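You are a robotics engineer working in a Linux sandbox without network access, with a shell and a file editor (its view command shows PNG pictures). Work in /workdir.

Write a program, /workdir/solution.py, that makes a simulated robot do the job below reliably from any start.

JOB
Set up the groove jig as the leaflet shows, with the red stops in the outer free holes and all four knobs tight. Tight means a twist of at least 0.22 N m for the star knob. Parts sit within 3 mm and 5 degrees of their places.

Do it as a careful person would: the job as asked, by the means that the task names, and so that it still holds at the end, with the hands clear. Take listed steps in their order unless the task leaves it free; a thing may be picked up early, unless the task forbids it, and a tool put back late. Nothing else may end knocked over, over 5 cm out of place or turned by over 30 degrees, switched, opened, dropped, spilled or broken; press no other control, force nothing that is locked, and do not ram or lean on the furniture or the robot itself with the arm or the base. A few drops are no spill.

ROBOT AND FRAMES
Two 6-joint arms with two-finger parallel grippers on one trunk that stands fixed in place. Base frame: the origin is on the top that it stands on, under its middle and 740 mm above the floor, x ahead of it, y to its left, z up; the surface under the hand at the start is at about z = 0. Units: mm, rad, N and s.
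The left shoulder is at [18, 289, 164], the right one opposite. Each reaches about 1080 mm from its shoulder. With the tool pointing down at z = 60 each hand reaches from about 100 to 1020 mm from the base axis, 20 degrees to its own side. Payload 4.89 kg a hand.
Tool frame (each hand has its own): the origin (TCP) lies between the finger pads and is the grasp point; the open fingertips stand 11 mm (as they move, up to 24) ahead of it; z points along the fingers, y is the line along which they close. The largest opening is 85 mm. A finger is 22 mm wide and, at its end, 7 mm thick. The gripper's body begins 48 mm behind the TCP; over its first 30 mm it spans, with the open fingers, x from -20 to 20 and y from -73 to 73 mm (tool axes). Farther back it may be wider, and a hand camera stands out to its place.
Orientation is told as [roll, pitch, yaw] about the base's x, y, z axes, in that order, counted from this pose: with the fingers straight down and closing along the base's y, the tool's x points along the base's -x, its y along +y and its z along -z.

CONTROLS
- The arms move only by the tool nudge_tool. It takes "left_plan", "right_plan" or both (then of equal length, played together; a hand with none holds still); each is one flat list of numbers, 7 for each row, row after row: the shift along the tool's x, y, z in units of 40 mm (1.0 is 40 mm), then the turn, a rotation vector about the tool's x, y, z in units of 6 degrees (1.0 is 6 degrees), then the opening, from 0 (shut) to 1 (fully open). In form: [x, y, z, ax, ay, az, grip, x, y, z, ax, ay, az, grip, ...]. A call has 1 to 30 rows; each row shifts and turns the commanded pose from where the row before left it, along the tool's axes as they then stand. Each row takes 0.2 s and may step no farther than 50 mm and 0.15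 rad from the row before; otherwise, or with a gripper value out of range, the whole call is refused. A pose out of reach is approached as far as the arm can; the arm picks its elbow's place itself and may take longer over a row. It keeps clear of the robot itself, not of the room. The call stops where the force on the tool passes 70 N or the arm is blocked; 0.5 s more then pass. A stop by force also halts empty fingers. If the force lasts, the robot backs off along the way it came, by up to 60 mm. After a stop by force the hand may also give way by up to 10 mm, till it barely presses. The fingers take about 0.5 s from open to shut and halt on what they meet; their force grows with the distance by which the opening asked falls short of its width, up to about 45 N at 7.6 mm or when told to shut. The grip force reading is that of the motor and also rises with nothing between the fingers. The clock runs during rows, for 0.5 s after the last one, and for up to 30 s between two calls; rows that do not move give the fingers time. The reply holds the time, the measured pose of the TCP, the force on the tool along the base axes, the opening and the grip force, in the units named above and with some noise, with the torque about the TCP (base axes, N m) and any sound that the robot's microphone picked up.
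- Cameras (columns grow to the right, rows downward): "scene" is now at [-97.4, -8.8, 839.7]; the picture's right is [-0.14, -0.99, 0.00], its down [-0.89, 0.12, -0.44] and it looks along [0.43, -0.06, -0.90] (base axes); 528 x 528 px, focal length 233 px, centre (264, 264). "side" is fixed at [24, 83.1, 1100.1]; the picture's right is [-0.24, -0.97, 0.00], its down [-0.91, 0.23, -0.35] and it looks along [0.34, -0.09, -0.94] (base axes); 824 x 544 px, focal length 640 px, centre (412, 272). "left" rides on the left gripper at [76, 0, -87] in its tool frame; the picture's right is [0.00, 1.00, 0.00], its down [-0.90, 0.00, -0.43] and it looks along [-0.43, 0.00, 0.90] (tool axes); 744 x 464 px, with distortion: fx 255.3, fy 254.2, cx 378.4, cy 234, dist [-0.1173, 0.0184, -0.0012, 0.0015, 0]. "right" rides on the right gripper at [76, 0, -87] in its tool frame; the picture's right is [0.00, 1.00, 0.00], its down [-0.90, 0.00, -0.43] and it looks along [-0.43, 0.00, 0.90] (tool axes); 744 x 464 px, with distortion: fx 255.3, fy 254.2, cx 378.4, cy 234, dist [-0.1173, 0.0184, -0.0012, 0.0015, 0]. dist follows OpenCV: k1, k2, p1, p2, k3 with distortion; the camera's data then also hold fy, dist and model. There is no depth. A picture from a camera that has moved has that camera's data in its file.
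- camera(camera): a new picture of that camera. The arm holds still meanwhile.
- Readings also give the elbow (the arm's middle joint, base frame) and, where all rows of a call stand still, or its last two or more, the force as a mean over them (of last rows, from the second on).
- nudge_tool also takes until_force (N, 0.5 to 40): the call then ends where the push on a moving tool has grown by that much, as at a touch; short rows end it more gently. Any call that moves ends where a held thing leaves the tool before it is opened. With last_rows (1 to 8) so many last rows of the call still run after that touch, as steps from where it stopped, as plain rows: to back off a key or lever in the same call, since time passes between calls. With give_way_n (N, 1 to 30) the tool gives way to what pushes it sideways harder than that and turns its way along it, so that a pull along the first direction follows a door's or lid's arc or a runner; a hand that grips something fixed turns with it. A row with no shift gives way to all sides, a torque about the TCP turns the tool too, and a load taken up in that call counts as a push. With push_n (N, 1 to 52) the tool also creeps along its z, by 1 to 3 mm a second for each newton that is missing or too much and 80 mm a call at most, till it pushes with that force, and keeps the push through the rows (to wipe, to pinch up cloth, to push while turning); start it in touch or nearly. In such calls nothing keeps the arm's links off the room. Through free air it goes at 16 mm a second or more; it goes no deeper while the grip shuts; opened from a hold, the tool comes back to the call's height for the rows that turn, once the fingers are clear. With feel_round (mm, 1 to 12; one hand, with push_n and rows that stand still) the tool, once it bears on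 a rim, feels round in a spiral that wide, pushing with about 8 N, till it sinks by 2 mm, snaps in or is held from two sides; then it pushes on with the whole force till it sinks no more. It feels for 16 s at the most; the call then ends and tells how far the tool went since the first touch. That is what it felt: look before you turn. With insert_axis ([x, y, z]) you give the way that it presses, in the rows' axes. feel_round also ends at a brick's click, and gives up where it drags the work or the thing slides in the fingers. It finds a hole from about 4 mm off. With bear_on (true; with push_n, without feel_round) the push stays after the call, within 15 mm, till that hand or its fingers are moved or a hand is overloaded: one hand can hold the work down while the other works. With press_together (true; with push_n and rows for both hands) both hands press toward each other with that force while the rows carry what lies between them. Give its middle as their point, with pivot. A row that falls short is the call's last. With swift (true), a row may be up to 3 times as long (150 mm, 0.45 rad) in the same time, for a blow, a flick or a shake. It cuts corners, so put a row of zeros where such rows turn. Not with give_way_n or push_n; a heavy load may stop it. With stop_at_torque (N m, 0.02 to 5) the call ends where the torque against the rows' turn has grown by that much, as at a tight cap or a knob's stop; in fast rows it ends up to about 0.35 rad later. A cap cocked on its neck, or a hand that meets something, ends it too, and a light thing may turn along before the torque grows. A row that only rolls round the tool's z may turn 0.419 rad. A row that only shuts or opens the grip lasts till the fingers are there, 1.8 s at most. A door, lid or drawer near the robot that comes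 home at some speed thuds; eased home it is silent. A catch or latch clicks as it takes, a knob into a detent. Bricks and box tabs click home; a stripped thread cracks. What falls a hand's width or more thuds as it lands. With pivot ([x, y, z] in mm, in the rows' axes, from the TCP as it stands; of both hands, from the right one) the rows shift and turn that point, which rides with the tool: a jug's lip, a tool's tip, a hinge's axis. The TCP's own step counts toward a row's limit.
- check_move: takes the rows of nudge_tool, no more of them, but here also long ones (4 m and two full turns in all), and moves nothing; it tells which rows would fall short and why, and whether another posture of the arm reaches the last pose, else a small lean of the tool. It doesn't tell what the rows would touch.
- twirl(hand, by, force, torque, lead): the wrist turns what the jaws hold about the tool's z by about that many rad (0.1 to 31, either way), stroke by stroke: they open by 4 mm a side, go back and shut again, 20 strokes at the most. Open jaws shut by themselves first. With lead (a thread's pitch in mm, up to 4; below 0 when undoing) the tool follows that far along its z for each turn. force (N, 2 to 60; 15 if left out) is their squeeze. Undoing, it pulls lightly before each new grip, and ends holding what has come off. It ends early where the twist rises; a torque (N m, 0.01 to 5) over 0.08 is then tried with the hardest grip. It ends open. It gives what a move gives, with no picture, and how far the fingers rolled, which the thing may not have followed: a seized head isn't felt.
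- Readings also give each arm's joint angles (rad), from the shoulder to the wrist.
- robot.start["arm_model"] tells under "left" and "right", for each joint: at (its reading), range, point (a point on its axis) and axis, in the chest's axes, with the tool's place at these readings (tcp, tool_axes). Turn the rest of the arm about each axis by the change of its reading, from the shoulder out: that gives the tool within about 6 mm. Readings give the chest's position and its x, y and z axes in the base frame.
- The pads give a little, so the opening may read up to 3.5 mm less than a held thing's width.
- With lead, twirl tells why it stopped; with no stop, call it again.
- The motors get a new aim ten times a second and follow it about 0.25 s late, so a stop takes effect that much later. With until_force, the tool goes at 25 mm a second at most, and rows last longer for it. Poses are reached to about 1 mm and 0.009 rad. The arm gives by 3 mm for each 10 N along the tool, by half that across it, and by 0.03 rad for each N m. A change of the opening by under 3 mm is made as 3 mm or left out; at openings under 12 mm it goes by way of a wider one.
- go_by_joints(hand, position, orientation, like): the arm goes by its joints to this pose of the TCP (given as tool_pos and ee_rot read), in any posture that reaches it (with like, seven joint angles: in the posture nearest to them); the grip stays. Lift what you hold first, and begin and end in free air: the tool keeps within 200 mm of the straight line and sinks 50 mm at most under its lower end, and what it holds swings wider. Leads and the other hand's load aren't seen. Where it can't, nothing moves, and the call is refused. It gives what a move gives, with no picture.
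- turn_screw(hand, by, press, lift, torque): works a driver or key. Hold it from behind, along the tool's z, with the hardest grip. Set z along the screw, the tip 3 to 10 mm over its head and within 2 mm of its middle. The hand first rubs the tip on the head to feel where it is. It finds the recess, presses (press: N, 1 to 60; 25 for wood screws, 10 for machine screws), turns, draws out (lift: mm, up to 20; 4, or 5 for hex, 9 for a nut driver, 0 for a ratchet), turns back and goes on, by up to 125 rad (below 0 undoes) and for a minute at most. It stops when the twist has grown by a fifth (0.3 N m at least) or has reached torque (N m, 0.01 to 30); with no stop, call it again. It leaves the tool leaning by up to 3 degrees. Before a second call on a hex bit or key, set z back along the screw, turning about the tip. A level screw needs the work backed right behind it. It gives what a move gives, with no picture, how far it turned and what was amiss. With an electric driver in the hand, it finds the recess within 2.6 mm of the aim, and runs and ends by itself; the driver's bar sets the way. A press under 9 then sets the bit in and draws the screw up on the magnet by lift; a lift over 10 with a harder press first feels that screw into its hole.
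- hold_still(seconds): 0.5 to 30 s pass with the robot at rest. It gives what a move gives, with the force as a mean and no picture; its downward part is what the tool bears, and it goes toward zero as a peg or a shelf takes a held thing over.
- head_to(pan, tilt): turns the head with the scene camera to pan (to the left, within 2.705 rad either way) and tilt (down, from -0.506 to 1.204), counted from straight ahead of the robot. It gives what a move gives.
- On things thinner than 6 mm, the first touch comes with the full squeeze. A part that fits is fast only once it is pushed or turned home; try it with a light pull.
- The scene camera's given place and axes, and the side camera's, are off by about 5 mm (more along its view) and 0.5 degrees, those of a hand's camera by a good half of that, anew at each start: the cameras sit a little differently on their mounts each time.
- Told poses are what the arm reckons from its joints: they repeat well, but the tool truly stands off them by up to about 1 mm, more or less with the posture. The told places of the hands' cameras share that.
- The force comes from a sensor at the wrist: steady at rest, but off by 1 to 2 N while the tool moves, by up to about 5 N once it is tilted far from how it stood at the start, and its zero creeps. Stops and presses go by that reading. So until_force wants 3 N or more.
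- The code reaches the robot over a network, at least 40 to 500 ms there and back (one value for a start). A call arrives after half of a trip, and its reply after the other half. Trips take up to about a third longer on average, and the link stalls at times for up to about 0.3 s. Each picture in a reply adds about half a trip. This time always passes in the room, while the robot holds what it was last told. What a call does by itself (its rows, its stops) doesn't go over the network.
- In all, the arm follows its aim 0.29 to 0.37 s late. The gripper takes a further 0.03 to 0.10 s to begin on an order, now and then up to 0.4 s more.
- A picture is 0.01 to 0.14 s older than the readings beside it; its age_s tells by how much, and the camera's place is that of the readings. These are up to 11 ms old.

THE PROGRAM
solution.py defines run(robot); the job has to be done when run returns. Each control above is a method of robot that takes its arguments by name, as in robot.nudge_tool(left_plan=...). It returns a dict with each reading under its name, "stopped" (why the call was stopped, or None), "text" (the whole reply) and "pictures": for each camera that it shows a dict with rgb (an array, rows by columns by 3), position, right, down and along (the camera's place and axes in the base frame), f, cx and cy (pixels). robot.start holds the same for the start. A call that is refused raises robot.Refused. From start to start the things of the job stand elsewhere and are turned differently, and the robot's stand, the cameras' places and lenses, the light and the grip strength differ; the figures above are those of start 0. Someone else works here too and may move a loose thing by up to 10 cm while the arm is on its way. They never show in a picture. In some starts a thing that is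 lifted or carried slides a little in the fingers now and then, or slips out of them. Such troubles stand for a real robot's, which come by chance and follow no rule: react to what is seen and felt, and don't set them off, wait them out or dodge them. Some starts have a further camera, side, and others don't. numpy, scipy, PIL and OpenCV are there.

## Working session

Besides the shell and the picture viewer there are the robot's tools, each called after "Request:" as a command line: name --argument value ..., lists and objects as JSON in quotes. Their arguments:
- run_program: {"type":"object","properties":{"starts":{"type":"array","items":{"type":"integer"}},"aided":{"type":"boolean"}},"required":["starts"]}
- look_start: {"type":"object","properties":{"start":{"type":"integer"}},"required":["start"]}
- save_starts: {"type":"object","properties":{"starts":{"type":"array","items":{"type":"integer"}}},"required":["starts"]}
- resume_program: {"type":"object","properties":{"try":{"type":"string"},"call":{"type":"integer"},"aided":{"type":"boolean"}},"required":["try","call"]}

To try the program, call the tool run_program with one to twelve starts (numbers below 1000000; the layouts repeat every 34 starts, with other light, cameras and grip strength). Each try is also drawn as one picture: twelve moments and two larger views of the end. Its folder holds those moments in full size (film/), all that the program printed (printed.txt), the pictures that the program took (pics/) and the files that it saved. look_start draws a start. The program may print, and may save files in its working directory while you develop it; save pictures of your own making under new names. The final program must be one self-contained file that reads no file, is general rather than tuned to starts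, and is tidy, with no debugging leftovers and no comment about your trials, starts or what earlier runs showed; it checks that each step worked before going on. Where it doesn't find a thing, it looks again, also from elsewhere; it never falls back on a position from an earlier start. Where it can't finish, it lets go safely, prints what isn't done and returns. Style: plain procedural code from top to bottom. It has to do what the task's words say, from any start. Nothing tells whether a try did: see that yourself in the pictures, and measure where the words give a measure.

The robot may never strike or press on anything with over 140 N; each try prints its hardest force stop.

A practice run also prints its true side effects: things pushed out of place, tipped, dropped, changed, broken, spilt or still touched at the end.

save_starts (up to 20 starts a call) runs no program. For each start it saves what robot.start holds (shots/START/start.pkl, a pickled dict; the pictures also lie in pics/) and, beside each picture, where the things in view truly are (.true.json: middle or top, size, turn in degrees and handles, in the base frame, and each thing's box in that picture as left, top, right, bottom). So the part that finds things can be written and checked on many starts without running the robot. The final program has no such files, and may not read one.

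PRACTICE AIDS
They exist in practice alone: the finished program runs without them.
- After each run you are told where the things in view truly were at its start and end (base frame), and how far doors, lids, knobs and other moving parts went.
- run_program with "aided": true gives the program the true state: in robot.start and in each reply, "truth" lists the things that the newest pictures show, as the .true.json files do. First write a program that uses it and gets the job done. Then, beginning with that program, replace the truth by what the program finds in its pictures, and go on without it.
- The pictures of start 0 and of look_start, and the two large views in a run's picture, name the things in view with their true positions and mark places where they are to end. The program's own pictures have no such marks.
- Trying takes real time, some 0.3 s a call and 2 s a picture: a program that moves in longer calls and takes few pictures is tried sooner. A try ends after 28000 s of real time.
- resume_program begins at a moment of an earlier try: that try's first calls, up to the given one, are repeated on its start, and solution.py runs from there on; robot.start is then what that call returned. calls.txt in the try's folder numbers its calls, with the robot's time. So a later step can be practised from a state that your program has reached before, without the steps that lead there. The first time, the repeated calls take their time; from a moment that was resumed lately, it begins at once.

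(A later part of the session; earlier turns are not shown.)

```bash
cd /workdir && cat src/a_head.py src/b_geom.py src/c_move.py
```

```text
"""Set up the groove jig: battens, drawer front, index pins, guide rails, star knobs, end stops.

Lengths are in mm and angles in rad. A pose is a 4 x 4 matrix in the robot's base frame.
A part's frame has its origin in the middle of its underside, x along it and z up.
"""
from dataclasses import dataclass
from itertools import product
from types import SimpleNamespace

import cv2
import numpy as np
from scipy.ndimage import map_coordinates
from scipy.optimize import least_squares
from scipy.spatial.transform import Rotation

# The parts: length, width and height, and where their holes lie along them.
SIZE = {"plate": (200, 360, 18), "batten": (180, 36, 19), "front": (262, 52, 18),
        "rail": (340, 38, 10), "stop": (156, 18, 16), "pin": (18, 18, 58),
        "knob": (35, 32, 24), "holder": (176, 147, 22), "leaflet": (420, 305, 1)}
HOLES = {"batten": (-62, 62), "front": (-117, 117), "rail": (-150, -92, -55, 55, 92, 150),
         "stop": ()}
HOLE_RADIUS = 4.3
LEAST_SHARE = {"batten": 0.6, "front": 0.62, "pin": 0.4, "rail": 0.55, "knob": 0.55, "stop": 0.45}
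NEEDED = {"batten": 2, "front": 1, "pin": 2, "rail": 2, "knob": 4, "stop": 2}
PEG_LENGTH, PEG_PITCH = 9, 62
PIN_SHAFT, PIN_SHAFT_WIDTH, PIN_HEAD = 28, 8, 43
KNOB_HUB, KNOB_HUB_RADIUS = 13, 11
KNOB_KEEL = 1.16  # how far a knob leans when it lies on its hub and two lobes
PIN_HEAD_PROFILE = ((9, 28), (9, 31.5), (7.4, 36), (7.2, 39), (7.2, 42), (7.3, 45), (7.8, 48), (8.8, 52), (8.8, 56), (7.5, 58))

# The jig and its bench, in the frame of the base plate (x away from the robot, y to its left).
STUDS = ((62, 150), (-62, 150), (62, -150), (-62, -150))
STUD_TOP = 57
PIN_HOLES = ((0, 117), (0, -117))
BACK_WALL, SIDE_WALL, BENCH_LEFT, BENCH_FRONT = 354, -620, 620, -446
HOLDER_AT, LEAFLET_AT = (150, -312), (237, 0)
LEAFLET_PROFILE = ((-96, 0), (55, 265), (96, 0))
LEAFLET_WIDTH = 420

# Handling: the fingers' gap a side (with a cost) and how far above its place a part is lined up.
PICK_GAPS, RELEASE_GAP, PICK_RISE, DRAG_OPENING = ((10, 0.0), (5, 0.3)), 4, 55, 50
ENTRY = {"batten": 39, "front": 19, "pin": 28, "rail": 20, "knob": 10, "stop": 9}
HOVER = {kind: height + 7 for kind, height in ENTRY.items()}
NEARER = (0, 0, 2.5, -2.5, 5, -5)
THREAD_PITCH, KNOB_TORQUE = 1.25, 0.38

# The robot.
HANDS = ("left", "right")
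SIDE = {"left": -1, "right": 1}
UPPER_ARM, FOREARM, WRIST_OFFSET, WRIST_LINK, WRIST_TO_TCP = 425, 392, 134, 100, 242
MAX_ROLL, MAX_OPENING = 2.9, 85
CAMERA_AT = np.array([76.0, 0.0, -87.0])
UP = np.array([0.0, 0.0, 1.0])
# Spheres (x, y, z, radius in the tool frame) that the controller keeps clear of the robot's links.
TOOL_GUARD = np.array([(0, 0, -242, 95), (0, 0, -190, 95), (0, 0, -142, 92), (0, 0, -105, 78), (0, 0, -70, 78),
                       (0, 45, -65, 52), (0, -45, -65, 52), (0, 30, 10, 27), (0, -30, 10, 27), (*CAMERA_AT, 42)])

state = SimpleNamespace()


@dataclass(eq=False)
class Thing:
    """A part, with the share of its edges that were seen and, when held, its pose in the tool's frame."""
    kind: str
    pose: np.ndarray
    share: float = 1.0
    in_hand: np.ndarray = None
    width: float = 0.0


class Setback(Exception):
    """An attempt at a step went wrong; the step can be tried again."""


class Misfit(Setback):
    """A part did not go to its place on the jig."""


class Failure(Exception):
    """A step can't be done."""


# ---------------------------------------------------------------- geometry

def shift(x=0.0, y=0.0, z=0.0):
    pose = np.eye(4)
    pose[:3, 3] = x, y, z
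    return pose


def turn(x=0.0, y=0.0, z=0.0):
    pose = np.eye(4)
    pose[:3, :3] = Rotation.from_rotvec([x, y, z]).as_matrix()
    return pose


def flat_pose(x, y, z, yaw):
    return shift(x, y, z) @ turn(z=yaw)


def tool_pose(position, yaw, lean=0.0):
    """Fingers down, turned by yaw, then leaned about the line along which they close."""
    return flat_pose(*position, yaw) @ turn(y=np.pi + lean)


def apply(pose, points):
    return np.asarray(points, float) @ np.swapaxes(pose[..., :3, :3], -1, -2) + (
        pose[..., None, :3, 3] if pose.ndim > 2 else pose[:3, 3])


def inverse(pose):
    return np.linalg.inv(pose)


def unit(vector):
    return vector / np.linalg.norm(vector, axis=-1, keepdims=True)


def dot(a, b):
    return (a * b).sum(-1)


def yaw_of(pose):
    return np.arctan2(pose[1, 0], pose[0, 0])


def distance(a, b):
    return np.linalg.norm(a[:3, 3] - b[:3, 3])


def angle_between(a, b):
    return Rotation.from_matrix(a[:3, :3].T @ b[:3, :3]).magnitude()


def chain(start, end, count):
    """Evenly spaced points from start to end, along the last axis but one."""
    share = np.linspace(0, 1, count)[:, None]
    return start[..., None, :] * (1 - share) + end[..., None, :] * share


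def box(pose, low, high):
    low, high = np.array(low, float), np.array(high, float)
    return pose @ shift(*(low + high) / 2), (high - low) / 2


def part_box(kind, pose):
    length, width, height = SIZE[kind]
    return box(pose, (-length / 2, -width / 2, 0), (length / 2, width / 2, height))


def thing_box(kind, pose, margin=0.0):
    """The box round a part; round a pin, round its head."""
    length, width, height = SIZE[kind]
    return box(pose, (-length / 2 - margin, -width / 2 - margin, PIN_SHAFT * (kind == "pin") - margin),
               (length / 2 + margin, width / 2 + margin, height + margin))


def middle(kind, pose):
    return pose[..., :3, 3] + pose[..., :3, 2] * SIZE[kind][2] / 2


def box_gap(boxes, centres, radii):
    """Least gap between the boxes and the spheres, for each set of spheres."""
    gap = np.full(centres.shape[:-2], np.inf)
    for pose, half in boxes:
        beyond = np.abs((centres - pose[:3, 3]) @ pose[:3, :3]) - half
        outside = np.linalg.norm(np.maximum(beyond, 0), axis=-1)
        gap = np.minimum(gap, (outside + np.minimum(beyond.max(-1), 0) - radii).min(-1))
    return gap


def point_gaps(a, b):
    squares = dot(a, a)[..., :, None] + dot(b, b)[..., None, :] - 2 * a @ np.swapaxes(b, -1, -2)
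    return np.sqrt(np.maximum(squares, 0))


# ---------------------------------------------------------------- the robot's shape

def wrist_axes(hand, position, along):
    """The arm's forward and sideways directions and the axis of its middle wrist joint."""
    reach = (position - WRIST_TO_TCP * along - state.shoulder[hand])[..., :2]
    radius = np.maximum(np.linalg.norm(reach, axis=-1), WRIST_OFFSET)
    heading = np.arctan2(reach[..., 1], reach[..., 0]) - SIDE[hand] * np.arcsin(WRIST_OFFSET / radius)
    forward = np.stack([np.cos(heading), np.sin(heading), 0 * heading], -1)
    left = np.cross(UP, forward)
    return forward, SIDE[hand] * left, unit(np.cross(along, left))


def wrist_roll(hand, poses):
    along = poses[..., :3, 2]
    axis = wrist_axes(hand, poses[..., :3, 3], along)[2]
    ahead = -poses[..., :3, 0]
    return np.arctan2(dot(ahead, np.cross(axis, along)), dot(ahead, axis))


def pose_with_roll(hand, position, along, roll):
    axis = wrist_axes(hand, position, along)[2]
    x = -(np.cos(roll)[..., None] * axis + np.sin(roll)[..., None] * np.cross(axis, along))
    poses = np.tile(np.eye(4), position.shape[:-1] + (1, 1))
    poses[..., :3, :] = np.stack([x, np.cross(along, x), along, position], -1)
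    return poses


def arm_spheres(hand, poses):
    """Spheres that fill the arm at these tool poses, and how far it is from its own limits."""
    position, along = poses[:, :3, 3], poses[:, :3, 2]
    forward, inward, axis = wrist_axes(hand, position, along)
    shoulder = np.broadcast_to(state.shoulder[hand], position.shape)
    wrist3 = position - WRIST_TO_TCP * along
    wrist2 = wrist3 - WRIST_LINK * axis
    wrist1 = wrist2 - (WRIST_OFFSET - 7) * inward
    out, rise = dot(wrist1 - shoulder, forward), (wrist1 - shoulder)[:, 2]
    span = np.hypot(out, rise)
    lift = np.arctan2(rise, out) + np.arccos(np.clip(
        (UPPER_ARM ** 2 + span ** 2 - FOREARM ** 2) / (2 * UPPER_ARM * span), -1, 1))
    elbow = shoulder + UPPER_ARM * (np.cos(lift)[:, None] * forward + np.sin(lift)[:, None] * UP)
    # Each link: its spheres, their radius, and the room that the controller keeps round it.
    links = [(chain(shoulder * [1, 1, 0], shoulder - 100 * UP, 2), 75, 75),
             (chain(shoulder - 70 * UP, shoulder + 15 * UP, 3), 62, 66),
             (chain(shoulder, shoulder + 150 * inward, 4), 62, 68),
             (chain(shoulder + 138 * inward, elbow + 138 * inward, 12), 52, 75),
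             (chain(elbow + 150 * inward, elbow + 15 * inward, 4), 62, 62),
             (chain(elbow + 7 * inward, wrist1, 11), 42, 45),
             (chain(wrist1 - 20 * inward, wrist2, 5), 43, None),
             (chain(wrist2 - 20 * axis, wrist3, 4), 43, None),
             (chain(wrist3 - 20 * along, position - 130 * along, 5), 42, None)]
    guards = apply(poses, TOOL_GUARD[:, :3])
    slack = [span - 162, UPPER_ARM + FOREARM - 25 - span, 200 * (MAX_ROLL - np.abs(wrist_roll(hand, poses))),
             200 * (0.9 - np.abs(dot(along, inward))), 200 * (forward[:, 0] + 0.8)]
    slack += [(point_gaps(centres, guards) - TOOL_GUARD[:, 3]).min((1, 2)) - room for centres, _, room in links if room]
    return (np.concatenate([link[0] for link in links], 1),
            np.concatenate([np.full(link[0].shape[1], float(link[1])) for link in links]),
            np.min(slack, 0))


def fingertip(opening):
    """How far the fingertips stand ahead of the TCP."""
    return 11 + 57 * (np.cos(np.arcsin(opening / 114 - 0.105)) - 0.766)


def gripper_spheres(opening):
    """Rows of x, y, z and radius in the tool frame: fingers, links, body and camera."""
    tip, half = fingertip(opening), opening / 2
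    spheres = [(0, 0, -100, 38), (0, 0, -130, 38), (0, 0, -68, 20), (55, 0, -122, 14)]
    spheres += [(x, y, -54, 7) for x in (-9, 9) for y in (-11, 0, 11)]
    for side in (-1, 1):
        spheres += [(x, side * (half + 3.7), tip - back, 3.7)
                    for x in (-7.5, 0, 7.5) for back in (3.7, 11, 18, 26, 33)]
        spheres += [(x, side * (half + 10), tip - back, 3.7) for x in (-4, 4) for back in (11.5, 18, 25, 32)]
        knuckle, root = np.array([half + 25, tip - 51]), np.array([half + 8, tip - 40])
        joints = np.vstack([chain(root, knuckle, 3), chain(root, np.array([13, -77]), 4)[1:],
                            chain(knuckle, np.array([56 + opening / 14, -63 - opening / 3.5]), 4)[1:]])
        spheres += [(x, side * y, z, 8) for y, z in joints for x in (-10, 0, 10)]
        spheres.append((0, side * 24, -68, 20))
    return np.array(spheres + [(81, 0, -99, 29)], float)


def part_spheres(kind):
    """Rows of x, y, z and radius that fill a part, in its own frame."""
    length, width, height = SIZE[kind]
    if kind == "pin":
        return np.array([(0, 0, z, 4) for z in (4, 12, 20)] + [(0, 0, z, 9) for z in (37, 49)], float)
    radius = min(width, height) / 2
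    spheres = [(x, y, radius, radius)
               for x in np.linspace(radius - length / 2, length / 2 - radius, int(length / 16) + 1)
               for y in {radius - width / 2, width / 2 - radius}]
    if kind == "stop":
        spheres += [(x, 0, 4 - PEG_LENGTH, 4) for x in (-PEG_PITCH, PEG_PITCH)]
    return np.array(spheres, float)


def clearance(thing, boxes):
    spheres = part_spheres(thing.kind)
    return box_gap(boxes, apply(thing.pose, spheres[:, :3]), spheres[:, 3])


def load_spheres(kind, in_hand):
    spheres = part_spheres(kind)
    return np.c_[apply(in_hand, spheres[:, :3]), spheres[:, 3]]


def body_spheres(hand, pose):
    """The whole arm and its gripper, with the tool at that pose."""
    centres, radii, _ = arm_spheres(hand, pose[None])
    gripper = gripper_spheres(measured_opening(hand))
    return np.vstack([centres[0], apply(pose, gripper[:, :3])]), np.r_[radii, gripper[:, 3]]


# ---------------------------------------------------------------- the room's shape

def leaflet_boxes():
    if state.leaflet is None:
        return [box(np.eye(4), (440, -400, 0), (800, 350, 270))]
    boxes = []
    for (x0, z0), (x1, z1) in zip(LEAFLET_PROFILE, LEAFLET_PROFILE[1:]):
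        panel = state.leaflet @ shift(x0, 0, z0) @ turn(y=-np.arctan2(z1 - z0, x1 - x0))
        boxes.append(box(panel, (0, -LEAFLET_WIDTH / 2, -6), (np.hypot(x1 - x0, z1 - z0), LEAFLET_WIDTH / 2, 1)))
    return boxes


def room_boxes():
    """What no link may touch: the head's pole, the leaflet and the walls (taken as near until the jig is found)."""
    boxes = [box(np.eye(4), (-150, -55, 0), (70, 55, 110)),
             box(np.eye(4), (-220, -50, 0), (-10, 50, 950))] + leaflet_boxes()
    frame = shift(340, 90) if state.plate is None else state.plate
    return boxes + [box(frame, (BACK_WALL, -2000, 0), (2000, 2000, 2000)),
                    box(frame, (-2000, -2000, 0), (2000, SIDE_WALL, 2000))]


def holder_pose():
    return state.plate @ shift(*HOLDER_AT)


def support_boxes():
    """The level tops on which a loose part may lie."""
    return [part_box("plate", state.plate), part_box("holder", holder_pose())] + [
        part_box(thing.kind, thing.pose) for thing in state.fitted if thing.kind in HOLES]


def bench_boxes(skip=None):
    """The bench and what stands on it, but for one thing."""
    boxes = [box(np.eye(4), (-2000, -2000, -500), (2000, 2000, 0))]
    if state.plate is not None:
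        boxes += [part_box("plate", state.plate), part_box("holder", holder_pose())]
        boxes += [box(state.plate, (x - 4, y - 4, 0), (x + 4, y + 4, STUD_TOP)) for x, y in STUDS]
    return boxes + [part_box(thing.kind, thing.pose) for thing in state.loose + state.fitted if thing is not skip]


def other(hand):
    return HANDS[hand == "left"]


def guard_spheres(hand, poses):
    centres, radii, _ = arm_spheres(hand, poses)
    return np.concatenate([centres, apply(poses, TOOL_GUARD[:, :3])], 1), np.r_[radii + 20, TOOL_GUARD[:, 3]]


def arms_gaps(hand, poses, other_poses):
    """For each pose of the other arm and each of this one: the gap between the two arms' guards."""
    centres, radii = guard_spheres(hand, poses)
    others, _ = guard_spheres(other(hand), other_poses)
    return np.array([(point_gaps(centres, rest) - radii[:, None] - radii).min((1, 2)) for rest in others])


def arm_room(hand, poses, other_poses=None):
    """The gap that the arm's links keep to the room, and its slack to the controller's limits.

    The other arm counts where poses are given for it; it may take the best of them.
    """
    centres, radii, slack = arm_spheres(hand, poses)
    moving = radii < 75
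    floor = (centres[:, -25:, 2] - radii[-25:]).min(1) - 70
    if other_poses is not None:
        slack = np.minimum(slack, arms_gaps(hand, poses, other_poses).max(0))
    return np.minimum(box_gap(room_boxes(), centres[:, moving], radii[moving]), floor), slack


def at_ease(hand, poses, other_poses=None):
    gap, slack = arm_room(hand, poses, other_poses)
    return (gap > 12) & (slack > 5)


def tool_room(poses, spheres, boxes):
    """Gap that spheres riding on the tool keep to the boxes."""
    centres = apply(poses, spheres[:, :3])
    low, high = centres.min((0, 1)), centres.max((0, 1))
    near = [b for b in boxes if box_gap([b], (low + high)[None] / 2, np.linalg.norm(high - low) / 2) < 70]
    return np.minimum(box_gap(near, centres, spheres[:, 3]), 30)


# ---------------------------------------------------------------- moving

def measured_pose(hand):
    pose = shift(*state.reply[hand + "_tool_pos"])
    pose[:3, :3] = Rotation.from_euler("xyz", state.reply[hand + "_ee_rot"]).as_matrix()
    return pose @ turn(y=np.pi)


def measured_opening(hand):
    return float(np.clip(state.reply[hand + "_opening"], 0, MAX_OPENING))


def straight(start, end, step=40.0, angle=0.12):
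    """Poses on the straight way from start (left out) to end."""
    spin = Rotation.from_matrix(start[:3, :3].T @ end[:3, :3]).as_rotvec()
    count = int(np.ceil(max(distance(start, end) / step, np.linalg.norm(spin) / angle, 1)))
    share = np.arange(1, count + 1)[:, None] / count
    poses = np.tile(np.eye(4), (count, 1, 1))
    poses[:, :3, :3] = start[:3, :3] @ Rotation.from_rotvec(share * spin).as_matrix()
    poses[:, :3, 3] = start[:3, 3] + share * (end[:3, 3] - start[:3, 3])
    return poses


def rows_for(hand, poses):
    rows, before = [], state.aim[hand]
    for pose in poses:
        step = inverse(before) @ pose
        spin = Rotation.from_matrix(step[:3, :3]).as_rotvec()
        rows += [*step[:3, 3] / 40, *spin / np.radians(6), state.grip[hand] / MAX_OPENING]
        before = pose
    return [float(value) for value in rows]


def follow(hand, poses, **options):
    """Run the tool through the poses. Returns why it was stopped, or None."""
    for first in range(0, len(poses), 30):
        batch = poses[first:first + 30]
        state.reply = state.robot.nudge_tool(**{hand + "_plan": rows_for(hand, batch)}, **options)
        reached = measured_pose(hand)
        if state.reply["stopped"] or distance(reached, batch[-1]) > 15:
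            state.aim[hand] = reached
            return state.reply["stopped"] or "fell short"
        state.aim[hand] = batch[-1]
    return None


def retrack(hand):
    """In free air the commanded pose is the measured one, but for the arm's small play."""
    reached = measured_pose(hand)
    if distance(reached, state.aim[hand]) > 1.0:
        state.aim[hand] = shift(*(reached[:3, 3] - state.aim[hand][:3, 3])) @ state.aim[hand]
    if angle_between(reached, state.aim[hand]) > 0.009:
        state.aim[hand] = state.aim[hand].copy()
        state.aim[hand][:3, :3] = reached[:3, :3]


def move_straight(hand, pose, step=25.0, **options):
    return follow(hand, straight(state.aim[hand], pose, step, step / 250), **options)


def set_grip(hand, opening):
    state.grip[hand] = float(np.clip(opening, 0, MAX_OPENING))
    follow(hand, [state.aim[hand]] * 2)
    return measured_opening(hand)


def sweep(hand, start, end):
    """Poses from start (left out) to end, turning the wrist the way that its joint allows."""
    ends = np.array([start, end])
    rolls = wrist_roll(hand, ends)
    count = int(max(distance(start, end) / 36, (abs(rolls[1] - rolls[0]) + np.linalg.norm(
        end[:3, 2] - start[:3, 2])) / 0.12)) + 1
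    while True:
        poses = pose_with_roll(hand, chain(start[:3, 3], end[:3, 3], count + 1),
                               unit(chain(start[:3, 2], end[:3, 2], count + 1)),
                               np.linspace(*rolls, count + 1))
        spins = Rotation.from_matrix(np.swapaxes(poses[:-1, :3, :3], 1, 2) @ poses[1:, :3, :3])
        if spins.magnitude().max() < 0.135 or count > 90:
            return poses[1:]
        count += 1 + count // 6


def riding_spheres(hand):
    spheres = gripper_spheres(max(measured_opening(hand), state.grip[hand]))
    held = state.held[hand]
    return spheres if held is None else np.vstack([spheres, load_spheres(held.kind, held.in_hand)])


def free_way(hand, poses, start, goal, margin=14.0):
    """Whether the poses are clear; near its ends a way may be as tight as they are."""
    ends = np.array([start, goal])
    away = np.linalg.norm(poses[:, None, :3, 3] - ends[:, :3, 3], axis=-1)
    spheres, boxes = riding_spheres(hand), room_boxes() + bench_boxes()
    if offered := state.held[other(hand)]:
        boxes.append(part_box(offered.kind, measured_pose(other(hand)) @ offered.in_hand))
    if state.held[hand] is not None:
        load = load_spheres(state.held[hand].kind, state.held[hand].in_hand)
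        centres, radii, _ = arm_spheres(hand, poses)
        if (point_gaps(centres, apply(poses, load[:, :3])) - radii[:, None] - load[:, 3]).min() < 8:
            return False
    poses = np.concatenate([ends, poses])
    gap, slack = arm_room(hand, poses, measured_pose(other(hand))[None])
    room = tool_room(poses, spheres, boxes)
    return min(gap[1], room[1]) > 0 and all(
        (gaps[2:] >= np.minimum(wanted, (gaps[:2] - 2 + 0.1 * away).min(1))).all()
        for gaps, wanted in ((gap, 10), (slack, 0), (room, margin)))


def candidate_ways(hand, start, goal):
    """Lists of poses to pass through: first the plain ways, then random detours."""
    def raised(pose, height, backwards=0.0):
        return shift(z=max(height - pose[2, 3], 0)) @ pose @ shift(z=-backwards)

    yield []
    for height in (130, 170, 230, 300, 370):
        yield [raised(start, height), raised(goal, height)]
    for _ in range(300):
        height = state.random.uniform(120, 380)
        heading = SIDE[hand] * state.random.uniform(-0.6, 1.3)
        place = state.shoulder[hand] * [1, 1, 0] + height * UP + state.random.uniform(290, 480) * np.array(
            [np.cos(heading), np.sin(heading), 0])
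        roll = np.clip(wrist_roll(hand, np.array([start, goal])) @ state.random.dirichlet([0.5, 0.5])
                       + state.random.normal(0, 0.4), -MAX_ROLL, MAX_ROLL)
        ends = [raised(pose, state.random.uniform(0, height), state.random.uniform(0, 60)) for pose in (start, goal)]
        yield [ends[0], pose_with_roll(hand, place, -UP, np.array(roll)), ends[1]]


def short_rows(hand, poses):
    """Which of the poses the controller says that it would not reach."""
    try:
        reply = state.robot.check_move(**{hand + "_plan": rows_for(hand, poses)})
    except state.robot.Refused:
        return list(range(len(poses)))
    rows = reply["text"].partition("fall short:")[2].partition("(")[0]
    return [int(word) - 1 for word in rows.replace(",", " ").split() if word.isdigit()]


def thinned(poses, count):
    return poses[::-1][::len(poses) // count + 1][::-1]


def can_reach(hand, tool):
    """Whether the controller lets the hand go down to this pose from above it."""
    above = shift(z=PICK_RISE) @ tool
    outside = above @ shift(z=-80)
    poses = np.concatenate([thinned(sweep(hand, state.aim[hand], outside), 22), straight(outside, above),
                            straight(above, tool, 20)])
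    return max(short_rows(hand, poses), default=0) < len(poses) - 4


def plan_way(hand, goal):
    start, refusals = state.aim[hand], 0
    for stops in candidate_ways(hand, start, goal):
        corners = [start] + stops + [goal]
        legs = [sweep(hand, a, b) for a, b in zip(corners, corners[1:])
                if b is goal or distance(a, b) > 1 or angle_between(a, b) > 0.01]
        poses = np.concatenate(legs)
        if max(map(len, legs)) < 90 and free_way(hand, poses, start, goal):
            if not short_rows(hand, thinned(poses, 30)):
                return poses
            refusals += 1
            if refusals > 5:
                break
    return None


def rest_poses(hand):
    """Poses in which the arm waits, clear of the jig."""
    spots = ((380, 470, 300), (380, 330, 300), (360, 330, 520), (480, 330, 560), (300, 620, 300), (330, 440, 480))
    poses = np.array([tool_pose((x, -SIDE[hand] * y, z), yaw) for yaw in (0, -SIDE[hand] * 0.8) for x, y, z in spots])
    return poses[at_ease(hand, poses)]


def make_room(hand, busy):
    """Take this arm out of the way of the other one, which is to pass through those poses."""
    gap = arms_gaps(other(hand), busy, state.aim[hand][None]).min()
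    if gap > 50 or state.held[hand] is not None:
        return
    rests = rest_poses(hand)
    gaps = arms_gaps(other(hand), busy, rests)
    merit = np.minimum(gaps.min(1), 100) + 3 * np.minimum(gaps[:, 0], 10)
    for index in np.argsort(-merit, kind="stable")[:3]:
        if distance(rests[index], state.aim[hand]) < 10 or go_to(hand, rests[index]):
            return


def go_to(hand, goal):
    retrack(hand)
    poses = plan_way(hand, goal)
    if poses is None or (why := follow(hand, poses)):
        log('  NO WAY', hand, goal[:3, 3].round(), poses is not None and why)
        return False
    retrack(hand)
    if distance(state.aim[hand], goal) > 2 or angle_between(state.aim[hand], goal) > 0.015:
        move_straight(hand, goal)
        retrack(hand)
    return distance(state.aim[hand], goal) < 4 and angle_between(state.aim[hand], goal) < 0.04


def travel(hand, goal):
    """Go to the goal through free air. Returns whether the tool got there."""
    make_room(other(hand), sweep(hand, state.aim[hand], goal)[::-3])
    return go_to(hand, goal)
```

```bash
cd /workdir && cat src/d_cam.py src/e_fit.py
```

```text
# ---------------------------------------------------------------- pictures

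def pixel_rays(picture, pixels):
    matrix = np.array([[picture["f"], 0, picture["cx"]], [0, picture["fy"], picture["cy"]], [0, 0, 1]])
    flat = cv2.undistortPointsIter(np.asarray(pixels, float).reshape(-1, 1, 2), matrix,
                                   np.asarray(picture["dist"], float), None, None, (3, 40, 1e-8))[:, 0]
    return unit(np.c_[flat, np.ones(len(flat))])


def camera_pose(view):
    return view.told @ state.mount[view.hand]


def project(view, points, camera=None):
    """Column, row and distance of each point in the picture."""
    picture = view.picture
    local = apply(inverse(camera_pose(view) if camera is None else camera), points)
    depth = np.maximum(local[..., 2], 1e-3)
    x, y = np.clip(local[..., 0] / depth, -4, 4), np.clip(local[..., 1] / depth, -4, 4)
    k1, k2, p1, p2 = picture["dist"][:4]
    r2 = x * x + y * y
    scale = 1 + r2 * (k1 + k2 * r2)
    return np.stack([(x * scale + 2 * p1 * x * y + p2 * (r2 + 2 * x * x)) * picture["f"] + picture["cx"],
                     (y * scale + p1 * (r2 + 2 * y * y) + 2 * p2 * x * y) * picture["fy"] + picture["cy"],
                     np.linalg.norm(local, axis=-1)], -1)


def sphere_depth(origin, rays, centres, radii):
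    """Distance along each ray to the first sphere that it meets."""
    offsets = centres - origin
    keep = np.linalg.norm(offsets, axis=1) > radii
    along = rays @ offsets[keep].T
    inside = radii[keep] ** 2 - dot(offsets, offsets)[keep] + along ** 2
    return np.where((inside > 0) & (along > 0), along - np.sqrt(np.abs(inside)), np.inf).min(1)


def box_depth(origin, rays, boxes):
    """Distance along each ray to the first box that it meets."""
    depth = np.full(len(rays), np.inf)
    for pose, half in boxes:
        start, way = apply(inverse(pose), origin), rays @ pose[:3, :3] + 1e-9
        faces = np.sort([(-half - start) / way, (half - start) / way], axis=0)
        enter, leave = faces[0].max(1), faces[1].min(1)
        depth = np.where((enter < leave) & (enter > 0), np.minimum(depth, enter), depth)
    return depth


def make_view(hand, picture):
    """A picture with its camera's pose and a coarse map of where the robot blocks the view."""
    told = shift(*picture["position"])
    told[:3, :3] = Rotation.from_matrix(np.c_[picture["right"], picture["down"], picture["along"]]).as_matrix()
    view = SimpleNamespace(hand=hand, picture=picture, told=told, tool=measured_pose(hand), likeness={})
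    height, width = picture["rgb"].shape[:2]
    grid = np.mgrid[2:height:4, 2:width:4][::-1].transpose(1, 2, 0)
    view.rays = pixel_rays(picture, grid)
    camera = camera_pose(view)
    own, own_radii = body_spheres(hand, view.tool)
    rest, rest_radii = body_spheres(other(hand), measured_pose(other(hand)))
    own_radii = own_radii + np.where(own_radii > 40, 10, 1.5)
    centres, radii = np.vstack([own, rest]), np.r_[own_radii, rest_radii + 12]
    view.depth = np.array([sphere_depth(camera[:3, 3], row @ camera[:3, :3].T, centres, radii)
                           for row in view.rays.reshape(*grid.shape[:2], 3)])
    view.smooth = cv2.GaussianBlur(picture["rgb"].astype(np.float32), (0, 0), 0.6)
    view.log = np.log(view.smooth + 6)
    view.bench = bench_colour(view)
    return view


def take_view(hand):
    return make_view(hand, state.robot.camera(camera=hand)["pictures"][hand])


def in_sight(view, spots):
    """Whether projected points lie in the picture with no part of the robot before them."""
    height, width = view.log.shape[:2]
    u, v = spots[..., 0], spots[..., 1]
    inside = (u > 2) & (u < width - 3) & (v > 2) & (v < height - 3)
    row, column = np.clip(v / 4, 0, view.depth.shape[0] - 1), np.clip(u / 4, 0, view.depth.shape[1] - 1)
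    return inside & (view.depth[row.astype(int), column.astype(int)] > spots[..., 2])


def viewing_poses(hand, target, height):
    """Tool poses from which the hand's camera sees the target well, the best first."""
    poses, costs = [], []
    for yaw, lean, slant in product(np.arange(-np.pi, np.pi, np.pi / 6), (0, -0.3, 0.3, 0.6), (0.2, 0.45)):
        pose = tool_pose((0, 0, 0), yaw, lean)
        sight = pose[:3, :3] @ [-np.sin(slant), 0, np.cos(slant)]
        pose[:3, 3] = target - sight * height / -sight[2] - pose[:3, :3] @ CAMERA_AT
        poses.append(pose)
        costs.append(0.5 * abs(lean) + 2 * np.arccos(-sight[2]) ** 2 + 0.2 * slant)
    poses = np.array(poses)
    costs += 0.1 * np.abs(wrist_roll(hand, poses) - wrist_roll(hand, state.aim[hand]))
    clear = at_ease(hand, poses, rest_poses(other(hand))) & (
        tool_room(poses, riding_spheres(hand), room_boxes() + bench_boxes()) > 15)
    centres, radii, _ = arm_spheres(hand, poses)
    around = target + 0.2 * height * np.array([(0, 0, 0), (1, 0, 0), (-1, 0, 0), (0, 1, 0), (0, -1, 0)])
    for index in np.flatnonzero(clear):
        eye = apply(poses[index], CAMERA_AT)
        rays, reach = unit(around - eye), np.linalg.norm(around - eye, axis=1)
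        depth = np.minimum(sphere_depth(eye, rays, centres[index, 2:], radii[2:]), box_depth(eye, rays, room_boxes()))
        costs[index] += (depth < reach - 10) @ [3, 0.3, 0.3, 0.3, 0.3]
    return [poses[index] for index in np.argsort(costs) if clear[index]]


def go_over(hand, target, height):
    """Bring the hand's camera about that far above the target. Returns whether it got there."""
    return any(travel(hand, pose) for pose in viewing_poses(hand, np.asarray(target, float), height)[:4])


def two_views(hand):
    """A picture from a little to the side, where there is room, and one from here: together they give depth."""
    here, views = state.aim[hand], []
    for x, y in ((0, 60), (0, -60), (-50, 0), (50, 0)):
        poses = straight(here, shift(z=15) @ here @ shift(x, y), 25)
        room = tool_room(poses, riding_spheres(hand), room_boxes() + bench_boxes())
        if min(room.min(), arm_room(hand, poses)[0].min()) > 10 and not short_rows(hand, poses):
            follow(hand, poses)
            views.append(take_view(hand))
            move_straight(hand, here)
            break
    return views + [take_view(hand)]


def plan_map(view, frame, low, high, cell):
    """The picture laid onto the x-y plane of a frame: log colours, what is in sight, and the points."""
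    x, y = np.meshgrid(np.arange(low[0], high[0], cell), np.arange(low[1], high[1], cell), indexing="ij")
    points = apply(frame, np.stack([x, y, 0 * x], -1))
    spots = project(view, points)
    maps = spots.astype(np.float32)
    return cv2.remap(view.log, maps[..., 0], maps[..., 1], cv2.INTER_LINEAR), in_sight(view, spots), points


def bench_colour(view):
    """The bench is grey: where it is bare, it gives the camera's colour cast and the picture's exposure."""
    colours, seen, points = plan_map(view, np.eye(4), (60, -700), (700, 650), 6)
    eye = camera_pose(view)[:3, 3]
    rays = points[seen] - eye
    bare = np.linalg.norm(rays, axis=1) < np.minimum(2.2 * eye[2] + 100, box_depth(eye, unit(rays), bench_boxes()[1:]))
    colours, earlier = colours[seen][bare], state.bench_colours[view.hand]
    bench = np.median(earlier, axis=0) if earlier else np.full(3, np.log(128))
    for leeway in (0.08, 0.06) if earlier else (0.28, 0.15, 0.08):
        tint = colours - bench
        grey = np.abs(tint - tint[:, 1:2]).max(1) < leeway
        if grey.sum() > 40:
            bench = np.median(colours[grey], axis=0)
    earlier.append(bench)
    return bench


# ---------------------------------------------------------------- fitting shapes to pictures

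def circle(radius, count, lobes=0.0):
    angle = np.arange(count) * 2 * np.pi / count
    return (radius + lobes * np.cos(6 * angle))[:, None] * np.c_[np.cos(angle), np.sin(angle)]


def rectangle(length, width):
    corners = np.array([(1, -1), (1, 1), (-1, 1), (-1, -1), (1, -1)]) * (length / 2, width / 2)
    return np.vstack([chain(a, b, int(max(np.linalg.norm(b - a) / 9, 6)) + 1)[:-1]
                      for a, b in zip(corners, corners[1:])])


def solid(outline, levels, centre=(0, 0)):
    """A closed mesh: the outline at each (scale, height), with a cap at both ends."""
    levels = [(0, levels[0][1]), *levels, (0, levels[-1][1])]
    return np.array([np.c_[outline * scale + centre, np.full(len(outline), float(z))] for scale, z in levels])


def make_shape(meshes, rings=()):
    """The edges and faces of the meshes. A ring (x, y, z, radius, up) is a round mark on a face."""
    edges, faces = [], []
    for mesh in meshes:
        beside = np.roll(mesh, -1, 1)
        normal = unit(np.cross(beside[1:] - mesh[:-1], mesh[1:] - beside[:-1]))
        faces.append(np.stack([(mesh[1:] + mesh[:-1] + beside[1:] + beside[:-1]) / 4, normal], -2).reshape(-1, 2, 3))
        for start, end, one, two in ((mesh[1:-1], beside[1:-1], normal[:-1], normal[1:]),
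                                     (mesh[1:-2], mesh[2:-1], normal[1:-1], np.roll(normal, 1, 1)[1:-1])):
            edges.append(np.stack([(start + end) / 2, unit(end - start), one, two], -2)[dot(one, two) < 0.9999])
    for x, y, z, radius, up in rings:
        out = np.c_[circle(1, 16), np.zeros(16)]
        edges.append(np.stack([(x, y, z) + radius * out, np.cross(UP, out), up * UP + 0 * out, up * UP + 0 * out], 1))
    edges, faces = np.concatenate(edges), np.concatenate(faces)
    return SimpleNamespace(meshes=meshes, points=edges[:, 0], tangents=edges[:, 1], normals=edges[:, 2:],
                           faces=faces[:, 0], face_normals=faces[:, 1])


def make_shapes():
    def block(length, width, height):
        return solid(rectangle(length, width), [(1, 0), (1, height / 2), (1, height)])

    def holes(kind):
        return [(x, 0, z, HOLE_RADIUS, up) for x in HOLES[kind] for z, up in ((0, -1), (SIZE[kind][2], 1))]

    shapes = {kind: make_shape([block(*SIZE[kind])], holes(kind)) for kind in ("batten", "front", "rail")}
    shapes["plate"] = make_shape([block(*SIZE["plate"])], [(x, y, SIZE["plate"][2], HOLE_RADIUS, 1) for x, y in PIN_HOLES])
    shapes["leaflet"] = make_shape([block(*SIZE["leaflet"])])
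    shapes["stop"] = make_shape([block(*SIZE["stop"])] + [
        solid(circle(3.5, 12), [(1, -PEG_LENGTH), (1, -5), (1, -0.5)], (x, 0)) for x in (-PEG_PITCH, PEG_PITCH)])
    shapes["pin"] = make_shape([solid(circle(1, 20), PIN_HEAD_PROFILE), solid(
        circle(PIN_SHAFT_WIDTH / 2, 12), [(0.75, 0), *((1, z) for z in np.linspace(1, PIN_SHAFT - 0.2, 10))])])
    shapes["knob"] = make_shape([solid(circle(15.0, 48, 2.5), [(1, KNOB_HUB), (1, 24)]),
                                 solid(circle(KNOB_HUB_RADIUS, 24), [(1, 0), (1, KNOB_HUB / 2), (1, KNOB_HUB)])])
    return shapes


def inside(mesh, points):
    centre, heights = mesh[0, 0, :2], mesh[1:-1, 0, 2]
    rims = mesh[1:-1, :, :2] - centre
    offsets = points[..., :2] - centre
    radius = np.interp(np.arctan2(offsets[..., 1], offsets[..., 0]), np.arctan2(rims[0, :, 1], rims[0, :, 0]),
                       np.linalg.norm(rims[0], axis=1), period=2 * np.pi)
    scale = np.interp(points[..., 2], heights, np.linalg.norm(rims[:, 0], axis=1) / np.linalg.norm(rims[0, 0]), 0, 0)
    return np.linalg.norm(offsets, axis=-1) < radius * scale - 0.3


def unhidden(view, kind, pose, points, screens):
    """Which points of a part neither the part itself, the robot nor the screening boxes hide."""
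    eye = camera_pose(view)[:3, 3]
    world = apply(pose, points)
    spots = project(view, world)
    seen = in_sight(view, spots) & (box_depth(eye, unit(world - eye), screens) > spots[:, 2] - 3)
    if kind in ("pin", "knob", "stop"):
        way = points[:, None] + np.arange(2, 40, 3)[:, None] * unit(apply(inverse(pose), eye) - points)[:, None]
        for mesh in state.shapes[kind].meshes:
            seen &= ~inside(mesh, way).any(1)
    return seen


def seen_edges(view, kind, pose, screens):
    """The part's edge points that the picture should show, and the edges' directions there."""
    shape = state.shapes[kind]
    facing = dot(shape.normals, unit(apply(inverse(pose), camera_pose(view)[:3, 3]) - shape.points)[:, None])
    most, least, bend = facing.max(1), facing.min(1), dot(shape.normals[:, 0], shape.normals[:, 1])
    outline = (least <= 0) & (most > 0.2 * (bend < 0.3) * (kind != "stop"))
    crease = (least > 0.2) & ((bend < 0.3) | (bend > 0.9999)) & ((bend > 0.3) | (kind not in ("plate", "knob", "pin")))
    chosen = np.flatnonzero(outline | crease)
    chosen = chosen[unhidden(view, kind, pose, shape.points[chosen], screens)]
    return shape.points[chosen], shape.tangents[chosen]


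def sample(image, spots):
    spots = spots.astype(np.float32)
    return cv2.remap(image, spots[..., 0], spots[..., 1], cv2.INTER_LINEAR, borderMode=cv2.BORDER_REPLICATE)


def find_edges(view, kind, pose, points, tangents, reach):
    """For each point the nearest clear edge with the part's hue beside it: its pixel, normal and strength."""
    spots = project(view, apply(pose, points))[:, :2]
    along = unit(project(view, apply(pose, points + 0.5 * tangents))[:, :2] - spots + 1e-9)
    across = along[:, ::-1] * (1, -1)
    steps = np.arange(-reach - 2, reach + 2.1, 0.5)
    profile = np.mean([sample(view.smooth, (spots + side * along)[:, None] + steps[:, None] * across[:, None])
                       for side in (-1, 0, 1)], 0)
    change = profile[:, 4:] - profile[:, :-4]
    slope = np.linalg.norm(change, axis=2)
    contrast = np.linalg.norm(change / (profile[:, 4:] + profile[:, :-4] + 30), axis=2) * 2
    steps = steps[2:-2]
    hue = np.max([sample(likeness(view, kind), spots[:, None] + (steps[1:-1, None] + side) * across[:, None])[..., 1]
                  for side in (-2, 2)], 0)
    steel = points[:, 2:] < PIN_SHAFT * (kind == "pin") - 0.05
    peak = ((slope[:, 1:-1] >= slope[:, 2:]) & (slope[:, 1:-1] > slope[:, :-2])) * np.minimum(0.2 + 2 * hue + steel, 1)
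    merit = peak * np.sqrt(np.minimum(contrast[:, 1:-1], 0.6)) * np.exp(-0.7 * (steps[1:-1] / reach) ** 2)
    rows, best = np.arange(len(points)), merit.argmax(1) + 1
    before, at, after = (slope[rows, best + k] for k in (-1, 0, 1))
    offset = steps[best] + np.clip(0.25 * (after - before) / np.maximum(2 * at - before - after, 1e-6), -0.5, 0.5)
    strength = np.clip((contrast[rows, best] - 0.06) / 0.14, 0, 1) * peak[rows, best - 1]
    return spots + offset[:, None] * across, across, strength


def nudged(pose, change):
    return pose @ shift(*change[:3]) @ turn(*change[3:6])


def fit_edges(views, kind, place, spread, reaches, screens=()):
    """Find the values for which place(values, view), the part's pose, lays its edges on the pictures'.

    spread tells how far each value is likely to be from zero. Returns the values, the share of
    the expected edge points that were found, and their number.
    """
    spread = np.array(spread, float)
    values, share, count = np.zeros(len(spread)), 0.0, 0
    for reach in reaches:
        matches = []
        for view in views:
            pose = place(values, view)
            points, tangents = seen_edges(view, kind, pose, screens)
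            if len(points) > 3:
                matches.append((view, points, *find_edges(view, kind, pose, points, tangents, reach)))
        if not matches:
            return values, 0.0, 0
        strength = np.concatenate([match[4] for match in matches])

        def misses(trial):
            return np.concatenate([dot(project(view, apply(place(trial, view), points))[:, :2] - found, across)
                                   for view, points, found, across, _ in matches])

        miss = misses(values)
        slopes = np.array([misses(values + 0.01 * step) - miss for step in np.diag(spread)]).T / 0.01
        step = np.zeros(len(spread))
        for tolerance in np.geomspace(reach, max(reach / 6, 0.5), 6):
            weighted = slopes.T * (strength / (1 + ((miss + slopes @ step) / tolerance) ** 2) ** 2 / 4)
            step = -np.linalg.solve(weighted @ slopes + np.eye(len(spread)), weighted @ miss + values / spread)
        values = values + step * spread
        found = strength * (np.abs(miss + slopes @ step) < 1.0)
        share, count = found.mean(), int(found.sum())
    return values, share, count
```

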